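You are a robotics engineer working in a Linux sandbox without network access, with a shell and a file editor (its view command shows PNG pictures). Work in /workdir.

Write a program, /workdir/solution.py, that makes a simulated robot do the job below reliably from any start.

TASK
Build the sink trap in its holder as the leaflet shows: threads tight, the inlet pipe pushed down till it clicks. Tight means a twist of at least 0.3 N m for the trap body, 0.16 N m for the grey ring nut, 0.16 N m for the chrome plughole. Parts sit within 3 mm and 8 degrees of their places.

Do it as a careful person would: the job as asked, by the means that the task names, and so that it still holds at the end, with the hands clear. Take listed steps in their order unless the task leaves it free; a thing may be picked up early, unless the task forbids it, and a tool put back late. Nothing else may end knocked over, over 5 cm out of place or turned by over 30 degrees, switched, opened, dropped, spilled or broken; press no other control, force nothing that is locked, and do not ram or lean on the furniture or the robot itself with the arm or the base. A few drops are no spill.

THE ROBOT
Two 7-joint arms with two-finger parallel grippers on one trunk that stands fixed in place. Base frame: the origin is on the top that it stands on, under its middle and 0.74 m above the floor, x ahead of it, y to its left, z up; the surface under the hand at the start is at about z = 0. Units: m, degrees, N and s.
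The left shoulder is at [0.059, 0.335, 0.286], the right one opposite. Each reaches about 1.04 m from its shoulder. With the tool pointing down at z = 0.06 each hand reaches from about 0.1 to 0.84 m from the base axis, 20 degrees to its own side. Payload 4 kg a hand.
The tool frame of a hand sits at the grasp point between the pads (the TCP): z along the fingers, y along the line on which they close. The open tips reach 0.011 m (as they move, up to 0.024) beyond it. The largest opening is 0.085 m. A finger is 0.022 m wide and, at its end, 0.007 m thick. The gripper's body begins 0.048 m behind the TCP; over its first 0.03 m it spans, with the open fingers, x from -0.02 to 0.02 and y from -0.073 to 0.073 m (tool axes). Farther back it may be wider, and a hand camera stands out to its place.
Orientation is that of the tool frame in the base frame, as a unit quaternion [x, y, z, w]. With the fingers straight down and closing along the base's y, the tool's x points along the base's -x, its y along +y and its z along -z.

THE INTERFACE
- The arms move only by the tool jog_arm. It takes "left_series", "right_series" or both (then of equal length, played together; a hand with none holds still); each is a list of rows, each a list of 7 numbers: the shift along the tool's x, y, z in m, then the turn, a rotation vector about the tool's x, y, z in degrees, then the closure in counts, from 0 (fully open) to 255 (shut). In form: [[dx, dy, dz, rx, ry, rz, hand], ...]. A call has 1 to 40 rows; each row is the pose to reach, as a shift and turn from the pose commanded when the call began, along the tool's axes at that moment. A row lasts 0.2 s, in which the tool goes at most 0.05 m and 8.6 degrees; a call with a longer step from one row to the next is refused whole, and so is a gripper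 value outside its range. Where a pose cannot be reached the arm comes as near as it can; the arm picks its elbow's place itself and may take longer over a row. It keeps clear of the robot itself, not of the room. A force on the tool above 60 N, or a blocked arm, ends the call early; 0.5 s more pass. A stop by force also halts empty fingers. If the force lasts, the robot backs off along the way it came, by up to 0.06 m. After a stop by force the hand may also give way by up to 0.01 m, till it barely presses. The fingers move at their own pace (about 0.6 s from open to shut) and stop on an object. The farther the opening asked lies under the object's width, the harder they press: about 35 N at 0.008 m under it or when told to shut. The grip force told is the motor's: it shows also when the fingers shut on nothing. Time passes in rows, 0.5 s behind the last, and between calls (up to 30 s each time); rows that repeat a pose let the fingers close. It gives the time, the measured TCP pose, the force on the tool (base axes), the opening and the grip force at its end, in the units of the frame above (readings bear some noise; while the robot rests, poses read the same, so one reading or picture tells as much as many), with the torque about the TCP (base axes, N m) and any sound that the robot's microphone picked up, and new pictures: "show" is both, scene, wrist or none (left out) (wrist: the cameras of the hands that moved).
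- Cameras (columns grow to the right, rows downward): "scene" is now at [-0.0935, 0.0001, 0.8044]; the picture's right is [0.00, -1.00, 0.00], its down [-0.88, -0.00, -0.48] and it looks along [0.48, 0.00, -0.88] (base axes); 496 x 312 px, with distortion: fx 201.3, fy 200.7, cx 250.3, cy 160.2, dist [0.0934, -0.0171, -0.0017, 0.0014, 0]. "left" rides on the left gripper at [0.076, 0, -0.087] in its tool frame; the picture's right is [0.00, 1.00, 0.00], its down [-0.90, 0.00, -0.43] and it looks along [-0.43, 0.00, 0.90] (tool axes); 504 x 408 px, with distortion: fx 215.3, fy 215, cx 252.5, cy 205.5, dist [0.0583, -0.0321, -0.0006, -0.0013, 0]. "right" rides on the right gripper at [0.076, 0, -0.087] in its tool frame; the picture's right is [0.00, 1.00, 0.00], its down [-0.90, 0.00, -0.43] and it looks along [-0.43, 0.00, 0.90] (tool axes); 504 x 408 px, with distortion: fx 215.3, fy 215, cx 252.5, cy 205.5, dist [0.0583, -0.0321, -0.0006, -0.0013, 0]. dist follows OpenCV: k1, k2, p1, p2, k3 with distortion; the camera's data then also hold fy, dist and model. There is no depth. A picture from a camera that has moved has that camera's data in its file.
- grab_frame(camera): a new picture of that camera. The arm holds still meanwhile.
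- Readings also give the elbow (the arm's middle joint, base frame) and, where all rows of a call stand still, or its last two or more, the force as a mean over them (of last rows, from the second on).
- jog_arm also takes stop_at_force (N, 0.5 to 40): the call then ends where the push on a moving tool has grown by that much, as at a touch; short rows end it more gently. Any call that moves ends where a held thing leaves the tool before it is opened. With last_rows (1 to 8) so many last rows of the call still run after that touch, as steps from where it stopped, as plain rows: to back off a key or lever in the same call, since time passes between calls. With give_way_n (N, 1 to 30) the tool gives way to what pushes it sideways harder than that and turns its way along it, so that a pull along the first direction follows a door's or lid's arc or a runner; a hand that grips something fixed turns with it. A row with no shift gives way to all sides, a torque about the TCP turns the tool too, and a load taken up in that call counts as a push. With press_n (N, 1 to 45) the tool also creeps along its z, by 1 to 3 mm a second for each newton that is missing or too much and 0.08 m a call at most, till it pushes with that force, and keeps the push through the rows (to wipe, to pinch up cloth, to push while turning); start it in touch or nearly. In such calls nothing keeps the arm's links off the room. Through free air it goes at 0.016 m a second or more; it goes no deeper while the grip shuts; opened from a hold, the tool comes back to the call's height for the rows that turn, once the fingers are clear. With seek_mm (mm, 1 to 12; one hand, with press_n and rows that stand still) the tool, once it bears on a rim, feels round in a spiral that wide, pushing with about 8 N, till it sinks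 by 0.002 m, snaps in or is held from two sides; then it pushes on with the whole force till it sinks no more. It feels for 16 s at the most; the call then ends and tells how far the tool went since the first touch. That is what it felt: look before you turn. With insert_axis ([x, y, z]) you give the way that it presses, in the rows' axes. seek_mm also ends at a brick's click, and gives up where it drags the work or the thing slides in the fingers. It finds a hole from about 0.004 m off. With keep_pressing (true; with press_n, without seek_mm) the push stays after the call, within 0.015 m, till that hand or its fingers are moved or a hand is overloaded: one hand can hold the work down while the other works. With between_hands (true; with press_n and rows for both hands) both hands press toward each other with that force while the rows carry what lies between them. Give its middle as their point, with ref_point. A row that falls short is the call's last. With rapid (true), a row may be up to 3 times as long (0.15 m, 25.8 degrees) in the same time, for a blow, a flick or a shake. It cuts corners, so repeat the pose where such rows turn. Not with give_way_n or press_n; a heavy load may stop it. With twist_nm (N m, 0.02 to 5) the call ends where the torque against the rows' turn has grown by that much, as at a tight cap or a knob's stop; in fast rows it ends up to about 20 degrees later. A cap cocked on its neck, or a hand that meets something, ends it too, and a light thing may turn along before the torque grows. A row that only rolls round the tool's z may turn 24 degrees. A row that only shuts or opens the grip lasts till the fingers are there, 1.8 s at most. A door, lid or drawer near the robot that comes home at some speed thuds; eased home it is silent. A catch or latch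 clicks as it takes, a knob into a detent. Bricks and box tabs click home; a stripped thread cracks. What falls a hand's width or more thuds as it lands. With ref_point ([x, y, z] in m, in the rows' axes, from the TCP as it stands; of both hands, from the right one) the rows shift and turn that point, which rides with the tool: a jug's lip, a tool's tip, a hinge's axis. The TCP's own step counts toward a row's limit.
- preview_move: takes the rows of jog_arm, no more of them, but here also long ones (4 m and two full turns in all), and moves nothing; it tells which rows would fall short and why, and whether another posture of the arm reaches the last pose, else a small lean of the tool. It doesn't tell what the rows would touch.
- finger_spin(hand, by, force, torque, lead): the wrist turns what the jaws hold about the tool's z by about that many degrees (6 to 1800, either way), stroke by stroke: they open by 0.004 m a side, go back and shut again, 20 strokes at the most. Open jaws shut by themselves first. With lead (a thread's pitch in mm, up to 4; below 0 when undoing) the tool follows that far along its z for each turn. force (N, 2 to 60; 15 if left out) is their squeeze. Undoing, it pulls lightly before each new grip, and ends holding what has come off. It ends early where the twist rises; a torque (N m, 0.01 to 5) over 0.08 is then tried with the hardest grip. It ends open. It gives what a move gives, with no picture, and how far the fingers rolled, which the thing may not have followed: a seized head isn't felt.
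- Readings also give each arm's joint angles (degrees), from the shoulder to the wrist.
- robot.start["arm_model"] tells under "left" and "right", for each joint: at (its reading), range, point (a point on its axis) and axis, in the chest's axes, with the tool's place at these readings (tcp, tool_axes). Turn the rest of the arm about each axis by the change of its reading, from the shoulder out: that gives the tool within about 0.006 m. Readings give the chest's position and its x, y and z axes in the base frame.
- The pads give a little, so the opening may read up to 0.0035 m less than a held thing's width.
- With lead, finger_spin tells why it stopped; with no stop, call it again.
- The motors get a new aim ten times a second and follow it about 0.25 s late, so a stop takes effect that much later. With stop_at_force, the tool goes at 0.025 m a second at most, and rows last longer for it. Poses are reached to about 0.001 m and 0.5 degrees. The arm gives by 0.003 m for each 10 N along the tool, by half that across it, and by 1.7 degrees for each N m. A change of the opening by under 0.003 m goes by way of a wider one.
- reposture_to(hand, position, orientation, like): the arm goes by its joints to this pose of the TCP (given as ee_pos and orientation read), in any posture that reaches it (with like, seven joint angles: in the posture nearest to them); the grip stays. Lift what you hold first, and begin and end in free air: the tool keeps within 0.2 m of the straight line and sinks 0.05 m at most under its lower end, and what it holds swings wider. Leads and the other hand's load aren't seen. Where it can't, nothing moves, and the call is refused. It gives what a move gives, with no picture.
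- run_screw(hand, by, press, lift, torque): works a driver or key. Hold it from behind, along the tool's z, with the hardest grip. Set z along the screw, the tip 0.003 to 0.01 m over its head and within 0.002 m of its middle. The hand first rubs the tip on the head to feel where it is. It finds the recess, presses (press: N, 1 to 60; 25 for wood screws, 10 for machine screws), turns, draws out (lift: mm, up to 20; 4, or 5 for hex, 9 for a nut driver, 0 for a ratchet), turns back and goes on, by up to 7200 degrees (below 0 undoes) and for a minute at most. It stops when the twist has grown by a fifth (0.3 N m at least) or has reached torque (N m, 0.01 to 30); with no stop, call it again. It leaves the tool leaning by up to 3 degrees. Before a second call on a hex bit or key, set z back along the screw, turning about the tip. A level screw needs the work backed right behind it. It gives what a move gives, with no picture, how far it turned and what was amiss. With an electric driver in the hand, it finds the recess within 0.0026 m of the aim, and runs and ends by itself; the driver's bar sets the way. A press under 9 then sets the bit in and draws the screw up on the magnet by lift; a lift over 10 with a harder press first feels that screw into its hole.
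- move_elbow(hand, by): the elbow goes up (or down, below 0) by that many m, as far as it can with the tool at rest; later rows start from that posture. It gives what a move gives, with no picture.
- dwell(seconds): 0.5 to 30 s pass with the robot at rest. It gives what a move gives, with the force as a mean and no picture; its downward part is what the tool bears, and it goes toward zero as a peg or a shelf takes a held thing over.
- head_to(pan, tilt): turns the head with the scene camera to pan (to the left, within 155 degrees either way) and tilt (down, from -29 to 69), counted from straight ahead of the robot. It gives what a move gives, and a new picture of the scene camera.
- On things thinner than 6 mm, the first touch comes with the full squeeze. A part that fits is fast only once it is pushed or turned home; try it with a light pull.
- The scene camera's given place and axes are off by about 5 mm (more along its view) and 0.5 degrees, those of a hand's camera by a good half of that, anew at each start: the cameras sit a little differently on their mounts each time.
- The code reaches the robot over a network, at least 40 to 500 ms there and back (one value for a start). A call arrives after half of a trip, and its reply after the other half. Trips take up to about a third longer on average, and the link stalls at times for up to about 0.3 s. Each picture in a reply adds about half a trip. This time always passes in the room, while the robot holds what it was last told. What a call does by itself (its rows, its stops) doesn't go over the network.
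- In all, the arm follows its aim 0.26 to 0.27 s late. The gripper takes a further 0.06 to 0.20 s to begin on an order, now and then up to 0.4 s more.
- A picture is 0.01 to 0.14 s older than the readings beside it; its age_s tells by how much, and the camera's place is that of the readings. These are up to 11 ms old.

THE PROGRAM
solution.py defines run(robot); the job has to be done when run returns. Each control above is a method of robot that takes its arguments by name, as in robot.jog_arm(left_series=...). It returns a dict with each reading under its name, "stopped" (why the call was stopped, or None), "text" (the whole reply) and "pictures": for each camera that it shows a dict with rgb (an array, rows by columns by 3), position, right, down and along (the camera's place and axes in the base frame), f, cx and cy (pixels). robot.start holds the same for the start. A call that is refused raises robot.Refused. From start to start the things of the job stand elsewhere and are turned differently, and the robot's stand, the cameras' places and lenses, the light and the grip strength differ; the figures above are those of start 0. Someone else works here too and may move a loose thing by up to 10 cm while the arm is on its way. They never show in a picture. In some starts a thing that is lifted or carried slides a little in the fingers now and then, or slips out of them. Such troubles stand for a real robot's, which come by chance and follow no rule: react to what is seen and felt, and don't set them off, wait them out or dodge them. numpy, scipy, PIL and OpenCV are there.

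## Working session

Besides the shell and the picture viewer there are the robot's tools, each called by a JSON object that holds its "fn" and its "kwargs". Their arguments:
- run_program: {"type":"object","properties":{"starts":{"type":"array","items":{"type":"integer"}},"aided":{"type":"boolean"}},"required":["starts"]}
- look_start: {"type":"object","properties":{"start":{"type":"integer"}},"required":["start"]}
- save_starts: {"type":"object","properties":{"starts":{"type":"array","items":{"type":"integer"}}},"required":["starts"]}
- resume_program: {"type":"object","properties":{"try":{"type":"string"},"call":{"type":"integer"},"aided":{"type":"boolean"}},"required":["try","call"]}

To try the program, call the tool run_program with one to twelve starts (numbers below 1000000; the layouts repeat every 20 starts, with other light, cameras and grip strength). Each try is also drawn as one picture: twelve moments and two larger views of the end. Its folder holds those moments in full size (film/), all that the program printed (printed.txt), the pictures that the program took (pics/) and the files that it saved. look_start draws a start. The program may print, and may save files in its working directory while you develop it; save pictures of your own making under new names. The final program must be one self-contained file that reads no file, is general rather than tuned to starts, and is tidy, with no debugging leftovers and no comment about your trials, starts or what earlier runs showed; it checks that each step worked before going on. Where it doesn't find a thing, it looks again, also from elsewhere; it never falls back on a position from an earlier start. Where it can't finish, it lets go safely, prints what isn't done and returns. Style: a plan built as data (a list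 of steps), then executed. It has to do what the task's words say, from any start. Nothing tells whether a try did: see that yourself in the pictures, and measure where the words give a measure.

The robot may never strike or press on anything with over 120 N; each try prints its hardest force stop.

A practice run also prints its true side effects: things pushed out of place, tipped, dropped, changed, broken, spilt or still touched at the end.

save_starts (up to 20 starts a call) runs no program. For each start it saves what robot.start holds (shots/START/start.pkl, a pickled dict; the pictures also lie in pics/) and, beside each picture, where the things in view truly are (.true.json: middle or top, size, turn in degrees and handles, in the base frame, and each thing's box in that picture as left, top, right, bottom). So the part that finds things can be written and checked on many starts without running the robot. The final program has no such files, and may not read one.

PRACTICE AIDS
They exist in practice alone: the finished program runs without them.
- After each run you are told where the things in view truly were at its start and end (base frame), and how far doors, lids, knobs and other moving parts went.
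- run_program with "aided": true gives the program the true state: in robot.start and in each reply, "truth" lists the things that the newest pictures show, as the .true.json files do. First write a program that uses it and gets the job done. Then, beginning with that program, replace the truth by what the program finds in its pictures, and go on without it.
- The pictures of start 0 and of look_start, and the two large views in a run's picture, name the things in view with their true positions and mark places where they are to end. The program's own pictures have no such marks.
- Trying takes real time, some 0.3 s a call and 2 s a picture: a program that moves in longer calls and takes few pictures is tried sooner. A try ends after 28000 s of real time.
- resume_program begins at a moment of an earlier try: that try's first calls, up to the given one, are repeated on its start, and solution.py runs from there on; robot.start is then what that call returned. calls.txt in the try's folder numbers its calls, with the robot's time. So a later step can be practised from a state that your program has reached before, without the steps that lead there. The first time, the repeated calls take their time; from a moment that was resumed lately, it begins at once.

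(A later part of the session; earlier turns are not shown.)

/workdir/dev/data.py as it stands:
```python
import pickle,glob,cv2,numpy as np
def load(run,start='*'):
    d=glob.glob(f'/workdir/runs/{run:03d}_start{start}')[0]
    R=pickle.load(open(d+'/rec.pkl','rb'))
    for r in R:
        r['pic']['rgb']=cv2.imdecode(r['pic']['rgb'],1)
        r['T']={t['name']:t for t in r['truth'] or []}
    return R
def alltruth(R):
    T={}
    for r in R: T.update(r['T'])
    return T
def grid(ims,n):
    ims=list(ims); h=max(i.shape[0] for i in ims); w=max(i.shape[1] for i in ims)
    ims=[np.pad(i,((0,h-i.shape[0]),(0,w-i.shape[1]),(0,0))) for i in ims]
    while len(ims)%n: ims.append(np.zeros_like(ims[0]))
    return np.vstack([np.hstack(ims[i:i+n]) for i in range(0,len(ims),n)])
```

```bash
cd /workdir; cat src/30_job.py; cat dev/wrap.py; cat dev/sum.sh
```

```text
# ---------------------------------------------------------------- the job


@dataclass(frozen=True, eq=False)
class Fitting:
    """How a part is held and where it goes; heights are those of its foot."""
    shape: Shape
    width: float  # between the pads
    tips: float  # height of the finger tips above its foot
    entry: float  # where it first can touch what is already built
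    seat: float  # where it comes to rest
    home: float = 0.0  # where it is when screwed tight
    twist: float = 0.0  # N m to tighten it with
    yaw: float = 0.0  # its turn in the holder, if it is not round

    @property
    def name(self):
        return self.shape.name

    @property
    def opening(self):
        return self.width + 0.02


TRAP_BOTTOM = Fitting(BOTTOM, 0.058, 0.028, 0.020, 0.006)
BLACK_RING = Fitting(RING, 0.0597, -0.001, 0.058, 0.044)
TRAP_BODY = Fitting(BODY, 0.054, 0.056, 0.058, 0.055, home=0.049, twist=0.5, yaw=-90)
RED_SEAL = Fitting(SEAL, 0.0404, 0.006, 0.121, 0.117)
RING_NUT = Fitting(NUT, 0.0568, 0.003, 0.128, 0.1193, home=0.114, twist=0.32)
INLET_PIPE = Fitting(PIPE, 0.0487, 0.058, 0.132, 0.0865)
CHROME_PLUGHOLE = Fitting(PLUGHOLE, 0.058, 0.016, 0.159, 0.150, home=0.1435, twist=0.3)
BLUE_STOPPER = Fitting(STOPPER, 0.014, 0.019, 0.171, 0.162)

THREAD_TURN = 1080.0
CUP_HEIGHT = 0.1465
SQUEEZE = 0.01


class Job:
    def __init__(self, robot):
        self.link = Link(robot)
        self.left, self.right = self.arms = Arm(self.link, "left"), Arm(self.link, "right")
        self.holder = {}  # as each arm sees it
        self.loose = {}
        self.fixed = np.zeros((0, 4))
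        self.built = {}  # in the holder's frame
        self.worker = None
        self.grip = None  # the held part's pose in the tool frame

    # ------------------------------------------------------------ looking

    def use(self, arm):
        for other in self.arms:
            if other is not arm:
                other.park()
        self.worker = arm
        return arm

    def overview(self):
        views = []
        for arm in self.arms:
            self.use(arm)
            for x, y in ((0.32, 0.33), (0.40, 0.12), (0.20, 0.10)):
                arm.travel(Stance(np.array([x, y * arm.side, 0.32]), 90 * arm.side))
                arm.set_fingers(FULL_GAP, 1)
                views.append(arm.look())
        return views

    def measure_holder(self, arm, rough):
        """Looks at the holder from all round, which also tells how the hand's camera sits."""
        self.use(arm)
        views = []
        for roll, height, back in ((-100, 0.2, 0.05), (-100, 0.12, 0.02), (0, 0.12, 0.02),
                                   (0, 0.2, 0.0), (100, 0.2, 0.05), (100, 0.12, 0.02)):
            stance = arm.upright_at(at_height(rough.foot, height), roll)
            stance = stance.shifted(back * heading(stance.yaw))
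            if not views:
                arm.travel(stance)
            arm.move(stance)
            arm.set_fingers(FULL_GAP, 1)
            views.append(arm.look())
        pose = refine(HOLDER, rough, views, ON_TABLE, (8, 5, 3, 2, 1.5, 1, 1), arm.mount)
        if pose.score < 0.7:
            raise Trouble("the holder is not seen clearly")
        self.holder[arm] = upright(pose.foot, wrap(pose.yaw, 180))
        return views

    def survey(self):
        for arm in self.arms:
            arm.park()
        views = self.overview()
        rough = find_things([HOLDER], views, count=3).get(HOLDER)
        if rough is None:
            raise Trouble("the holder is not found")
        close = [view for arm in reversed(self.arms) for view in self.measure_holder(arm, rough)]
        self.loose = find_things(PARTS, views)
        self.fixed = posts(HOLDER, self.holder[self.left])
        if RING in self.loose and self.loose[RING].foot[2] > 0.005:
            self.rest = fit_standing(REST, at_height(self.loose[RING].foot, 0), views + close, 0.002)
            self.fixed = np.vstack([self.fixed, posts(REST, self.rest)])
        self.fixed = np.vstack([self.fixed, map_clutter(views + close, self.obstacles())])

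    def search(self, shape):
        """Finds a part anew: first round where it was, then on the whole table."""
        wanted = [part for part in PARTS if part not in self.built]
        if shape in self.loose:
            place, arm, views = self.loose.pop(shape).foot, self.worker, []
            for roll in (-70, 70):
                arm.travel(arm.upright_at(at_height(place, TRAVEL_HEIGHT), roll))
                arm.set_fingers(FULL_GAP, 1)
                views.append(arm.look())
            self.loose.update(find_things(wanted, views, place[:2] + [[-0.15], [0.15]], 4))
        if shape not in self.loose:
            self.loose.update(find_things(wanted, self.overview()))
        if shape not in self.loose:
            raise Trouble(f"the {shape.name} is not found")

    def obstacles(self, without=None):
        holder = self.holder[self.left]
        things = {**self.loose, **{shape: holder.carrying(pose) for shape, pose in self.built.items()}}
        return np.vstack([self.fixed] + [posts(shape, pose) for shape, pose in things.items() if shape is not without])

    def inspect(self, arm, fitting, height):
        """The pose, in the holder's frame, of a part that should be on top at this height."""
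        holder, shape = self.holder[arm], fitting.shape
        above = at_height(holder.foot, max(height + shape.height + 0.045, 0.11))
        arm.rise(above[2])
        arm.opening = FULL_GAP
        views = []
        for roll in (50, -50) if arm.roll(arm.stance) > 0 else (-50, 50):
            arm.move(arm.upright_at(above, roll))
            arm.set_fingers(FULL_GAP, 1)
            views.append(arm.look())
        start = upright(at_height(self.axis(arm), height), holder.yaw + fitting.yaw)
        pose = refine(shape, start, views, np.array([0.002, 0.002, 0.002, 0.03, 0.03, 0.1 * (shape.period > 0)]),
                      (2, 2, 1.5, 1, 1))
        return holder.inverse().carrying(pose)

    def axis(self, arm):
        """Where the middle of what is built is, for this arm."""
        top = list(self.built.values())[-1].foot if self.built else np.zeros(3)
        return at_height(self.holder[arm].apply(top), 0)

    # ------------------------------------------------------------ picking up

    def discomfort(self, arm, stance, points, obstacles):
        """A cost for a stance; infinite if it is out of reach or the hand has no room."""
        other = self.left if arm is self.right else self.right
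        roll = abs(arm.roll(stance))
        if (roll > 130 or arm.stretch(stance) < 0.255 or arm.stretch(stance.at(TRAVEL_HEIGHT)) > 0.72
                or np.linalg.norm((stance.wrist - other.shoulder)[:2]) < 0.18):
            return math.inf
        room = clearance(stance.apply(points), obstacles)
        if room < 0.001:
            return math.inf
        return (3 * max(0.0, 1 - room / 0.02) ** 2 + (roll / 110) ** 4 + 2 * abs(arm.stretch(stance) - 0.42)
                + (stance.pitch > 5) * (2 + stance.pitch / 30))

    def grasp(self, fitting, yaw, pitch):
        foot = self.loose[fitting.shape].foot
        tips = max(foot[2] + fitting.tips, 0.0008 + 0.011 * math.sin(math.radians(pitch)))
        stance = Stance(at_height(foot, tips), yaw, pitch)
        return stance.shifted(-tip_length(fitting.width) * stance.axes[:, 2])

    def grasps(self, fitting):
        """The ways to take a loose part, the best first."""
        pose = self.loose[fitting.shape]
        obstacles = near(self.obstacles(fitting.shape), pose.foot, 0.15)
        points = np.vstack([hand_points(fitting.opening), hand_points(fitting.width)])
        ways = []
        for arm, pitch, yaw in itertools.product(self.arms, (0, 15, 30), range(0, 360, 10)):
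            stance = self.grasp(fitting, yaw, pitch)
            cost = self.discomfort(arm, stance, points, obstacles)
            if fitting is TRAP_BODY:
                placed = Stance(self.axis(arm), yaw - pose.yaw + self.holder[arm].yaw + fitting.yaw)
                cost += (arm.roll(placed) / 100) ** 6 + 2 * math.sin(math.radians(yaw - pose.yaw)) ** 2
            if cost < math.inf:
                ways.append((cost, arm, stance))
        return [way[1:] for way in sorted(ways, key=lambda way: way[0])]

    def hover(self, arm, fitting, stance):
        """The stance with the open fingers just above a part and its neighbours."""
        points = stance.apply(hand_points(fitting.opening))
        top = self.loose[fitting.shape].foot[2] + fitting.shape.height
        lift = max(top + 0.025 - points[:, 2].min(), lift_needed(points, self.obstacles(), 0.015))
        return stance.shifted(UP * lift)

    def sight(self, arm, shape):
        """Looks whether a loose part is still about where it was, and notes exactly where."""
        pose = fit_standing(shape, self.loose[shape].foot, [arm.look()], 0.006)
        if pose.score > 0.3:
            self.loose[shape] = pose
        return pose.score > 0.3

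    def approach(self, fitting):
        """Brings an open hand above a loose part; gives the arm and the stance it will grasp in."""
        for arm, stance in self.grasps(fitting)[:12]:
            self.use(arm).travel(stance)
            if arm.can_reach(stance):
                arm.opening = fitting.opening
                arm.move(self.hover(arm, fitting, stance))
                arm.set_fingers(fitting.opening, 1)
                return arm, stance
        raise Trouble(f"no hand can get at the {fitting.name}")

    def pick(self, fitting):
        """Takes hold of a loose part and gives the arm that has it."""
        shape = fitting.shape
        for _ in range(5):
            if shape not in self.loose:
                self.search(shape)
            arm, stance = self.approach(fitting)
            if self.sight(arm, shape):
                stance = self.grasp(fitting, stance.yaw, stance.pitch)
                arm.settle(stance.at(arm.aim[2]))
                if not arm.move(stance, 0.005, stop_at_force=3) and self.sight(arm, shape):
                    arm.settle(self.grasp(fitting, stance.yaw, stance.pitch))
                    arm.set_fingers(fitting.width - SQUEEZE, 3)
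                    if self.holds(arm, fitting):
                        pose = refine(shape, self.loose.pop(shape), [arm.look()],
                                      np.array([0.001, 0.001, 0, 0, 0, 0.05 * (shape.period > 0)]), (2, 1.5, 1, 1))
                        self.grip = arm.tool.inverse().carrying(pose)
                        return arm
                    arm.set_fingers(fitting.opening)
            arm.rise(TRAVEL_HEIGHT)
            self.search(shape)
        raise Trouble(f"the {fitting.name} could not be picked up")

    @staticmethod
    def holds(arm, fitting):
        return abs(arm.gap - fitting.width) < 0.003 and arm.read("finger_force") > 10

    # ------------------------------------------------------------ carrying and setting down

    def stance_for(self, foot, yaw):
        """The stance in which the held part stands upright with its foot here."""
        up = self.grip.axes[:, 2]
        stance = Stance(foot, yaw, math.degrees(math.atan2(-up[0], -up[2])))
        return stance.shifted(-stance.axes @ self.grip.foot)

    def best_stance(self, arm, fitting, foot, turn=None):
        """The easiest stance for setting the held part down here, turned as asked if it is not round."""
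        period = fitting.shape.period if turn is not None else 0
        held_yaw = bearing(self.stance_for(foot, 0).axes @ self.grip.axes[:, 0])
        yaws = np.arange(0, 360, period or 10) + (turn - held_yaw if period else 0)
        obstacles = near(self.obstacles(), foot, 0.15)
        obstacles = obstacles[np.linalg.norm(obstacles[:, :2] - foot[:2], axis=1) > 0.01]
        points = hand_points(fitting.width + 0.014)
        costs = [(self.discomfort(arm, stance, points, obstacles), stance)
                 for stance in (self.stance_for(foot, yaw) for yaw in yaws)]
        cost, stance = min(costs, key=lambda entry: entry[0])
        return stance if cost < math.inf else None

    def carry(self, arm, fitting, stance):
        """Takes the held part to a stance, as low as the things on the way allow."""
        points = np.vstack([hand_points(fitting.width),
                            self.grip.apply(np.vstack([piece[::3] for piece in fitting.shape.pieces]))])
        floor = arm.stance.shifted(UP * 0.02)
        marks = [floor] + arm.way(floor, stance.at(floor.position[2]), 0.015)
        obstacles = self.obstacles()
        heights = np.array([mark.position[2] + lift_needed(mark.apply(points), near(obstacles, mark.position, 0.16), 0.015)
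                            for mark in marks])
        heights[-1] = max(heights[-1], stance.position[2])
        steps = np.abs(np.arange(len(marks))[:, None] - np.arange(len(marks)))
        heights = np.max(heights - 0.02 * np.maximum(steps - 1, 0), axis=1)
        route = arm.way(arm.stance, floor.at(heights[0]), 0.015)
        route += [mark.at(height) for mark, height in zip(marks[1:], heights[1:])]
        stopped = arm.follow(route + arm.way(route[-1], stance, 0.015))
        return not stopped and self.holds(arm, fitting)

    def held_height(self, arm):
        return arm.tool.apply(self.grip.foot)[2]

    def lower(self, arm, height, force=3.0):
        """Lets the held part down till it bears on something, or till its foot is at this height."""
        return arm.move(arm.stance.shifted(UP * (height - self.held_height(arm))), 0.0012, stop_at_force=force)

    def release(self, arm, fitting):
        arm.set_fingers(fitting.width + 0.014)
        self.grip = None

    def free_spot(self, arm, fitting):
        """A stance for putting the held part down where there is room and an upright hand reaches."""
        here, holder = arm.position, self.holder[arm].foot
        spots = floor_grid(np.array([[0.16, -0.42], [0.5, 0.32]]), 0.02).reshape(-1, 3)
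        room = gaps(spots, self.obstacles())[0].min(axis=1)
        spans = np.array([np.linalg.norm((spots - each.shoulder)[:, :2], axis=1) for each in self.arms])
        handy = (spans.min(axis=0) > 0.29) & (np.linalg.norm(spots - holder, axis=1) > 0.12)
        costs = np.linalg.norm((spots - here)[:, :2], axis=1) + 10 * np.maximum(0.075 - room, 0)
        for spot in spots[handy][costs[handy].argsort()][:40]:
            stance = self.best_stance(arm, fitting, spot)
            if stance:
                return stance
        raise Trouble(f"there is no room to put the {fitting.name} down")

    def put_aside(self, arm, fitting):
        stance = self.free_spot(arm, fitting)
        if self.carry(arm, fitting, stance.shifted(UP * 0.015)):
            self.lower(arm, -0.003)
        pose = arm.tool.carrying(self.grip)
        self.loose[fitting.shape] = upright(at_height(pose.foot, 0), pose.yaw)
        self.release(arm, fitting)

    def seat(self, arm, fitting):
        """Lets the held part down into its seat, pushing it past a chamfer or feeling for the way in if need be."""
        for force in (3, 8, None):
            if force:
                self.lower(arm, fitting.seat - 0.004, force)
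            else:
                arm.jog(np.zeros((3, 6)), press_n=8, seek_mm=3)
            print("   seat", fitting.name, force, round(self.held_height(arm) - fitting.seat, 4), arm.read("contact_force"))
            if self.held_height(arm) < fitting.seat + 0.002:
                return True
        return False

    def set_in(self, fitting):
        """Fetches a part and sets it on what is built; the hand still holds it afterwards."""
        for _ in range(5):
            arm = self.pick(fitting)
            foot = at_height(self.axis(arm), fitting.seat)
            stance = self.best_stance(arm, fitting, foot, self.holder[arm].yaw + fitting.yaw)
            if stance is None or abs(stance.pitch) > 8:
                self.put_aside(arm, fitting)
                continue
            above = stance.shifted(UP * (fitting.entry + 0.008 - fitting.seat))
            if not self.carry(arm, fitting, above):
                raise Trouble("dropped")
            arm.settle(above)
            seen = refine(fitting.shape, self.grip, [arm.look_at_fingers()],
                          np.array([0.002, 0.0003, 0.002, 0.003, 0.03, 0.05 * (fitting.shape.period > 0)]), (2, 2, 1.5, 1, 1))
            change = Rotation.from_matrix(seen.axes @ self.grip.axes.T).as_rotvec(degrees=True)
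            print("   inhand", fitting.name, ((seen.foot - self.grip.foot) * 1000).round(1), change.round(1), round(seen.score, 2))
            above.yaw += change[2]
            arm.settle(above.shifted(-0.005 * UP))
            if self.seat(arm, fitting):
                return arm
            raise Trouble("not seated")
        raise Trouble(f"the {fitting.name} could not be set in")

    # ------------------------------------------------------------ threads

    def regrip(self, arm, fitting, height, yaw):
        """Opens, turns back and takes hold again of a threaded part whose foot is at this height."""
        stance = Stance(at_height(self.axis(arm), height + fitting.tips + tip_length(fitting.width)), yaw)
        self.release(arm, fitting)
        arm.follow(arm.way(arm.stance, stance.shifted(UP * 0.002)) + [stance])
        arm.set_fingers(fitting.width - SQUEEZE)
        if not self.holds(arm, fitting):
            raise Trouble(f"the {fitting.name} is not where it was being screwed")

    @staticmethod
    def turn(arm, angle, pace, **options):
        """Turns clockwise; gives the angle done and whether the twist stopped it."""
        before = bearing(arm.axes[:, 1])
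        rows = [[0, 0, 0, 0, 0, part] for part in np.linspace(0, angle, math.ceil(angle / pace) + 1)[1:]]
        stopped = arm.jog(rows, **options)
        return wrap(before - bearing(arm.axes[:, 1]) - angle / 2) + angle / 2, stopped

    def run_down(self, arm, fitting, guard):
        """Screws a part on till just short of tight."""
        turned = 0.0
        while turned < THREAD_TURN - 65:
            height = fitting.seat + (fitting.home - fitting.seat) * turned / THREAD_TURN
            roll = arm.roll(arm.stance)
            if roll < 0:
                self.regrip(arm, fitting, height, arm.stance.yaw + 180 if roll < -70 else arm.upright_at(self.axis(arm), 90).yaw)
            angle, stopped = self.turn(arm, min(arm.roll(arm.stance) + 90, 180, THREAD_TURN - 60 - turned), 12,
                                       press_n=5, twist_nm=guard)
            turned += angle
            print("   stroke", round(turned), arm.position, arm.read("contact_force"), arm.read("torque"), stopped)
            if stopped:
                break

    def tighten(self, arm, fitting, first_yaw, span):
        """Turns on in small steps till the twist is reached."""
        for _ in range(6):
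            self.regrip(arm, fitting, fitting.home, first_yaw)
            arm.set_fingers(arm.opening, 4)
            turned = 0.0
            while turned < span:
                twist = arm.read("torque")[2]
                print("   twist", round(turned, 1), twist)
                if twist > fitting.twist:
                    return
                step = 6.0 if twist < 0.1 else 2.5
                arm.jog([[0, 0, 0, 0, 0, step / 2]] + [[0, 0, 0, 0, 0, step]] * 4)
                turned += step
        raise Trouble(f"the {fitting.name} does not get tight")

    def hold_pipe(self):
        """The left hand takes the pipe's cup from the side, so that the twist does not undo its catch."""
        arm = self.left
        cup = at_height(self.axis(arm), CUP_HEIGHT)
        yaw = next(yaw for yaw in range(-90, -140, -5) if arm.stretch(Stance(cup - 0.09 * heading(yaw), yaw, 88)) > 0.265)
        stance = Stance(cup - 0.005 * heading(yaw), yaw, 88)
        waiting = stance.shifted(-0.08 * heading(yaw))
        arm.opening = 0.07
        arm.travel(Stance(waiting.position, yaw, 65))
        arm.move(waiting)
        arm.settle(waiting)
        if arm.move(stance, 0.01, stop_at_force=6):
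            raise Trouble("the hand cannot get at the pipe")
        arm.set_fingers(INLET_PIPE.width - SQUEEZE, 3)
        arm.jog([[0, 0, 0, -angle, 0, 0] for angle in (1, 2, 3)], ref_point=[0, 0, 0.005])
        return waiting

    # ------------------------------------------------------------ steps

    def finish(self, arm, fitting):
        self.release(arm, fitting)
        pose = self.inspect(arm, fitting, fitting.home or fitting.seat)
        print("   built", fitting.name, pose.foot.round(4), round(pose.tilt, 1), round(pose.yaw, 1), round(pose.score, 2))
        self.built[fitting.shape] = upright([0, 0, fitting.home or fitting.seat], fitting.yaw)

    def lay(self, fitting):
        self.finish(self.set_in(fitting), fitting)

    def clear_sweep(self, fitting):
        """Moves a tall part out of the circle that the outlet sweeps."""
        pose = self.loose.get(fitting.shape)
        if pose and np.linalg.norm(pose.foot - self.axis(self.left)) < 0.1:
            self.put_aside(self.pick(fitting), fitting)

    def screw(self, fitting):
        arm = self.set_in(fitting)
        self.run_down(arm, fitting, 0.2)
        self.tighten(arm, fitting, arm.stance.yaw + 180 * (arm.roll(arm.stance) < -30), 120)
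        self.finish(arm, fitting)

    def click(self, fitting):
        self.link.sounds.clear()
        arm = self.set_in(fitting)
        for force in (5, 8, 11, 14):
            if self.link.heard("snap", "click"):
                break
            arm.jog(np.zeros((4, 6)), press_n=force)
        print("   click", self.link.sounds, self.held_height(arm))
        self.finish(arm, fitting)

    def screw_into_pipe(self, fitting):
        self.run_down(self.set_in(fitting), fitting, 0.12)
        self.release(self.worker, fitting)
        arm = self.right
        if self.worker is not arm:
            self.use(arm).travel(Stance(self.axis(arm), -70))
            arm.set_fingers(fitting.width + 0.014)
        arm.move(Stance(at_height(self.axis(arm), fitting.home + fitting.tips + tip_length(fitting.width) + 0.002), -70))
        waiting = self.hold_pipe()
        self.tighten(arm, fitting, -60, 70)
        self.release(arm, fitting)
        self.left.set_fingers(0.07)
        self.left.move(waiting)
        self.left.move(Stance(at_height(waiting.position, TRAVEL_HEIGHT), waiting.yaw, 65))
        self.use(arm)
        self.finish(arm, fitting)


PLAN = [
    ("find the holder and the parts", Job.survey),
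    ("set the trap bottom into the holder", Job.lay, TRAP_BOTTOM),
    ("lay the black ring over its thread", Job.lay, BLACK_RING),
    ("make room for the outlet", Job.clear_sweep, INLET_PIPE),
    ("screw on the trap body", Job.screw, TRAP_BODY),
    ("lay in the red seal", Job.lay, RED_SEAL),
    ("screw on the grey ring nut", Job.screw, RING_NUT),
    ("push in the inlet pipe till it clicks", Job.click, INLET_PIPE),
    ("screw in the chrome plughole", Job.screw_into_pipe, CHROME_PLUGHOLE),
    ("put in the blue stopper", Job.lay, BLUE_STOPPER),
]


def run(robot):
    job = Job(robot)
    for index, (task, action, *arguments) in enumerate(PLAN):
        try:
            action(job, *arguments)
            print(f"done: {task}")
        except (Trouble, robot.Refused) as trouble:
            print(f"stopped because {trouble}; not done: " + "; ".join(step[0] for step in PLAN[index:]))
            return
    for arm in job.arms:
        arm.park()


# ---- development wrapper: log of calls, record of pictures
import pickle, sys, traceback
REC = []; LOG = []
class Spy:
    def __init__(s, robot): s.r = robot; s.start = robot.start; s.Refused = robot.Refused; s.last = dict(robot.start); s.n = 0
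    def __getattr__(s, name):
        def call(**kw):
            r = getattr(s.r, name)(**kw); s.n += 1
            f = sys._getframe(1); chain = []; loc = {}
            while f and f.f_code.co_name != 'run':
                chain.append(f.f_code.co_name)
                if 'fitting' in f.f_locals and 'part' not in loc: loc['part'] = f.f_locals['fitting'].name
                f = f.f_back
            chain = [c for c in chain[::-1] if c not in ('call', 'jog', 'follow', '<listcomp>', '_run')]
            if name == 'grab_frame':
                cam = kw['camera']; pic = dict(r['pictures'][cam]); pic['rgb'] = cv2.imencode('.png', pic['rgb'])[1]
                REC.append({'tag': '/'.join(chain), 'part': loc.get('part'), 'cam': cam, 'pic': pic, 'truth': r.get('truth'), 'n': s.n,
                            'read': {k: v for k, v in s.last.items() if k not in ('pictures', 'truth', 'arm_model', 'text')},
                            'mount': JOB[0].arms[cam == 'right'].mount.copy() if JOB else None,
                            'grip': (JOB[0].grip.foot, JOB[0].grip.axes) if JOB and JOB[0].grip else None,
                            'holder': {a.name: (p.foot, p.yaw) for a, p in JOB[0].holder.items()} if JOB else None})
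                LOG.append(f"{s.n} {'/'.join(chain)} PIC {len(REC)-1}")
            elif name == 'preview_move':
                LOG.append(f"{s.n} {'/'.join(chain)} {r['text'][:200]}")
            else:
                s.last.update(r)
                h = kw.get('hand') or ('left' if 'left_series' in kw else 'right')
                R = Rotation.from_quat(r[h + '_orientation']).as_matrix()
                extra = [l for l in r['text'].split('\n') if not l.startswith(('left_', 'right_', 'time', 'chest', 'head', 'left joints', 'right joints', 'truth'))]
                LOG.append(f"{s.n} {'/'.join(chain)} {h[0]} t{r['time']} p{r[h+'_ee_pos']} y{wrap(bearing(R[:,1])-90):.1f} z{np.degrees(R[:2,2]).round(1)} F{r[h+'_contact_force']} T{r[h+'_torque']} g{r[h+'_finger_gap']}/{r[h+'_finger_force']} J{[round(x) for x in r[h+'_joint angles']]} {' / '.join(extra)}")
            return r
        return call
JOB = []
_init = Job.__init__
def _init2(self, robot):
    _init(self, robot); JOB.append(self)
Job.__init__ = _init2
_run = run
_print = print
def print(*a):
    LOG.append('## ' + ' '.join(str(x) for x in a))
    if not str(a[0]).startswith(('   ', 'done')): _print(*a)
def run(robot):
    try: _run(Spy(robot))
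    except Exception: print(traceback.format_exc())
    finally:
        pickle.dump(REC, open('rec.pkl', 'wb')); open('log.txt', 'w').write('\n'.join(LOG) + '\n')
#!/bin/bash
# sum.sh RUN : condensed log
for d in /workdir/runs/$1_start${2:-*}; do echo "== $(basename $d)"; grep -h "^##" $d/log.txt | grep -v -E "twist|stroke|done:" | cut -c4-150 | sed 's/^ *//; s/black sealing //; s/trap //; s/grey ring //; s/chrome //' | tr -s ' ' | paste -sd'|' ; grep -h -E "heard|left the|leaves|out of reach|blocked" $d/log.txt | sed -E 's/ t[0-9.]+ p.*J\[[^]]*\]//' | cut -c1-220; done
```

```bash
cd /workdir; dev/sum.sh 029
```

```text
== 029_start20
inhand bottom [ 0.5 -0.1 -0.5] [-0. 0.2 -0.2] 0.93|seat bottom 3 0.0108 [-0.6 -0.2 -0.8]|seat bottom 8 0.0001 [-1.1 1.4 7.1]|built bottom [ 0.0003 -0.0005 0.0065] 0.2 2.8 0.95|inhand ring [-0. 0.2 0.2] [-0.1 -0.1 -0. ] 0.97|seat ring 3 0.0006 [-0.2 -0.3 0. ]|built ring [-0.0008 -0.0005 0.0453] 1.5 0.0 0.74|inhand body [-0.8 0. 0.2] [0. 0.4 1. ] 0.78|seat body 3 0.0002 [-0.2 -0.7 -0.3]|built body [-0.0001 -0.0002 0.0485] 0.2 -89.1 0.94|inhand red seal [ 0.6 0.1 -1. ] [ 0. -0.2 0. ] 0.98|seat red seal 3 -0.001 [ 0.7 -0.1 0.4]|built red seal [0.0005 0.0003 0.1161] 0.7 -0.0 0.92|inhand nut [ 0.4 -0.3 0.1] [-0. 0.2 -0. ] 0.96|seat nut 3 0.0003 [-0.3 -0.1 -0.2]|built nut [-1.000e-04 2.000e-04 1.142e-01] 0.5 -0.0 0.95|inhand inlet pipe [ 0.2 -0.2 0. ] [-0.1 -0.4 0. ] 0.86|seat inlet pipe 3 0.0011 [-0.4 -1. 1.1]|click ['snap'] 0.08670396902134546|built inlet pipe [0.001 0.0009 0.0871] 1.4 -0.0 0.82|inhand plughole [-0.1 -0.2 0.1] [-0. -0.5 0. ] 0.81|seat plughole 3 0.0005 [ 0. -0.1 0.4]|built plughole [ 0.0003 -0.0004 0.1439] 1.4 0.0 0.71|inhand blue stopper [-0.5 -0. 0.4] [-0. 0. 0.] 0.91|seat blue stopper 3 0.0 [-0.6 -0.5 1.5]|built blue stopper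 [ 0.0008 -0.0005 0.1612] 0.4 -0.0 1.0
339 click l heard: snap
382 screw_into_pipe/run_down/turn l heard: pop
411 screw_into_pipe/hold_pipe/set_fingers l heard: snap
== 029_start21

83 lay/set_in/carry l stopped in row 13 (left hand): the held thing left the tool; the commanded pose is now the measured one
== 029_start22
inhand bottom [ 0.3 -0.1 -0.3] [-0. -0.2 0.1] 0.92|seat bottom 3 0.0003 [ 0.3 0. -0.3]|built bottom [-0. -0.0004 0.0065] 0.2 0.5 0.96|inhand ring [ 0.4 0.1 -0.7] [ 0.1 -0.1 -0. ] 0.98|seat ring 3 0.0116 [-0.2 0. 0.5]|seat ring 8 0.0002 [-0.1 1.1 8. ]|built ring [ 0.0007 -0.0006 0.0454] 1.9 -0.0 0.77|inhand body [-0.1 -0.7 -0.2] [-0.2 0.2 -0.6] 0.77|seat body 3 0.0002 [0. 0. 0.6]|built body [-0.0005 0.0001 0.0485] 0.7 -94.7 0.91|inhand red seal [ 1.4 -0.1 -1.3] [ 0. -0.3 0. ] 0.98|seat red seal 3 -0.0013 [-0.2 -1.4 0.1]|built red seal [0.0004 0.0005 0.1165] 0.2 0.0 0.95|inhand nut [ 0.1 -0.1 0.1] [-0. 0.1 0. ] 0.84|seat nut 3 0.0001 [-0.8 -1.1 0.6]|built nut [-0.000e+00 1.000e-04 1.143e-01] 0.5 0.0 0.94|inhand inlet pipe [ 0.1 -0. -0.4] [ 0. -0.3 0. ] 0.86|seat inlet pipe 3 0.0011 [0. 0.5 1.3]|click ['snap'] 0.08670154631197294|built inlet pipe [-0.0004 -0.0005 0.0868] 0.8 -0.0 0.88|inhand plughole [-0.8 -0.1 -0.3] [-0. -0.7 0. ] 0.77|seat plughole 3 0.0006 [1. 0.6 0.1]
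354 click r heard: snap
424 screw_into_pipe/hold_pipe/move l stops so far: 1 / stopped in row 5 (left hand): the arm was blocked (hand on the other arm); the commanded pose is now the measured one
425 screw_into_pipe/hold_pipe/settle/move l heard: pop / stops so far: 2 / stopped in row 4 (left hand): the arm was blocked (hand on the other arm); the commanded pose is now the measured one
```

```bash
cd /workdir; ls runs/029_start20 runs/029_start20/film; cat dev/times.py; cat dev/show.py; cat dev/zoom.py; cat dev/vis.py; cat dev/c1.py; cat runs/029_start20/printed.txt | head -50
```

```text
runs/029_start20:
calls.txt
film
film.png
log.txt
pics
printed.txt
rec.pkl
solution.py

runs/029_start20/film:
00_0s.png
01_35s.png
02_63s.png
03_102s.png
04_158s.png
05_224s.png
06_281s.png
07_391s.png
08_539s.png
09_710s.png
10_788s.png
11_876s.png
import sys,re,collections
T=collections.Counter(); N=collections.Counter(); last=0
for l in open(sys.argv[1]):
    m=re.match(r'\d+ (\S+) [lr] t([\d.]+)',l)
    if not m: continue
    c=m.group(1).split('/'); c=[x for x in c if x not in('move','lay','screw','click','screw_into_pipe','set_in')]
    k='/'.join(c[-2:]); t=float(m.group(2)); T[k]+=t-last; N[k]+=1; last=t
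for k,v in T.most_common(24): print(k,round(v),N[k],round(v/N[k],1))
import sys; sys.path.insert(0,'/workdir/dev')
from vis import *
run,s=int(sys.argv[1]),sys.argv[2]; R=load(run,s); idx=[int(x) for x in sys.argv[3:]]
ims=[]
for i in idx:
    im=R[i]['pic']['rgb'][:,:,::-1].copy(); cv2.putText(im,f"{i} {R[i]['tag'][-30:]}",(3,14),0,0.5,(0,0,255),1); ims.append(im)
cv2.imwrite('/workdir/pics/show.png',grid(ims,min(3,len(ims))))
import sys; sys.path.insert(0,'/workdir/dev')
from vis import *
def shp(name): return next(s for s in PARTS if s.name==name)
def zoom(R,i,shape=None,half=75,scale=4,fit=True,overlay=True):
    r=R[i]; v=mkview(r,r['mount']); shape=shape or shp(r['part']); tp=truepose(shape,r['T'])
    p=refine(shape,tp,[v],ON_TABLE*[1,1,1,1,1,shape.period>0],(2,1.5,1,1)) if fit else tp
    print(i,r['tag'],shape.name,((p.foot-tp.foot)*1000).round(1),round(wrap(p.yaw-tp.yaw),1),round(p.score,2))
    return draw(v,[(shape,p)] if overlay else [],tp.foot+UP*shape.height*0.5,half,scale)
if __name__=='__main__':
    R=load(int(sys.argv[1]),sys.argv[2]); idx=[int(x) for x in sys.argv[3:]]
    cv2.imwrite('/workdir/pics/show.png',grid([zoom(R,i,half=70,scale=4,overlay=o) for o in (False,True) for i in idx],len(idx)))
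import sys; sys.path.insert(0,'/workdir/dev')
from data import *
import glob
for f in sorted(glob.glob('/workdir/src/*.py')): exec(compile(open(f).read(),f,'exec'),globals())
def mkview(r,mount=None):
    if r['cam']=='scene': return View(r['pic'])
    h=r['cam']; rd=r['read']
    p=Pose(np.array(rd[h+'_ee_pos']),Rotation.from_quat(rd[h+'_orientation']).as_matrix())
    v=View(r['pic'],mount,[p.apply(x) for x in hand_pieces(rd[h+'_finger_gap'])]); v.rgb=r['pic']['rgb']; return v
_mk=mkview
def mkview(r,mount=None):
    v=_mk(r,mount); v.rgb=r['pic']['rgb']; return v
def truepose(shape,T):
    t=T[shape.name]; c=np.array(t['centre'],float); yaw=t['yaw']
    if shape is BODY: c-=0.014*heading(yaw)
    if shape is BOTTOM: yaw+=30
    return upright([c[0],c[1],t['foot_top_z'][0]],yaw)
def draw(view,items,centre=None,half=70,scale=4):
    if centre is None: u,v=252,204; hx,hy=252,204
    else: u,v=view.project(np.array(centre)[None])[0]; hx=hy=half
    M=np.array([[1/scale,0,u-hx],[0,1/scale,v-hy]])
    im=cv2.warpAffine(view.rgb[:,:,::-1].copy(),M,(int(2*hx*scale),int(2*hy*scale)),flags=cv2.INTER_CUBIC|cv2.WARP_INVERSE_MAP)
    for shape,pose in items:
        pts,n,inner=outline(shape,pose,view); px=view.project(pose.apply(pts)); ok=sample(view.clear,px)>0.5
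        for p,o in zip((px-[u-hx,v-hy])*scale,ok):
            cv2.circle(im,(int(round(p[0])),int(round(p[1]))),1,(255,0,255) if o else (0,255,255),-1)
    return im
def closeups(self, fitting):
    shape=fitting.shape
    arm,st=self.grasps(fitting)[0]
    foot=self.loose[shape].foot
    self.use(arm); arm.opening=FULL_GAP; first=True
    for roll,pitch,back in ((-100,0,0),(-30,30,0.01),(30,0,0.0),(100,0,0.03),(0,45,0.02)):
        s=arm.upright_at(at_height(foot,foot[2]+shape.height+0.025),roll); s.pitch=pitch
        s=s.shifted(-back*heading(s.yaw)*(1 if pitch else -1))
        if pitch: s=s.shifted(UP*0.03)
        s=s.shifted(UP*lift_needed(s.apply(hand_points(FULL_GAP)),self.obstacles(),0.012))
        if arm.stretch(s)<0.25 or arm.stretch(s)>0.72: continue
        if first: arm.travel(s); first=False
        else: arm.rise(0.17); arm.move(s.at(0.17))
        if not arm.can_reach(s): continue
        arm.move(s); arm.set_fingers(FULL_GAP,1); arm.look()
PLAN[1:]=[("x",closeups,f) for f in (TRAP_BOTTOM,BLACK_RING,TRAP_BODY,RED_SEAL,RING_NUT,INLET_PIPE,CHROME_PLUGHOLE,BLUE_STOPPER)]
```

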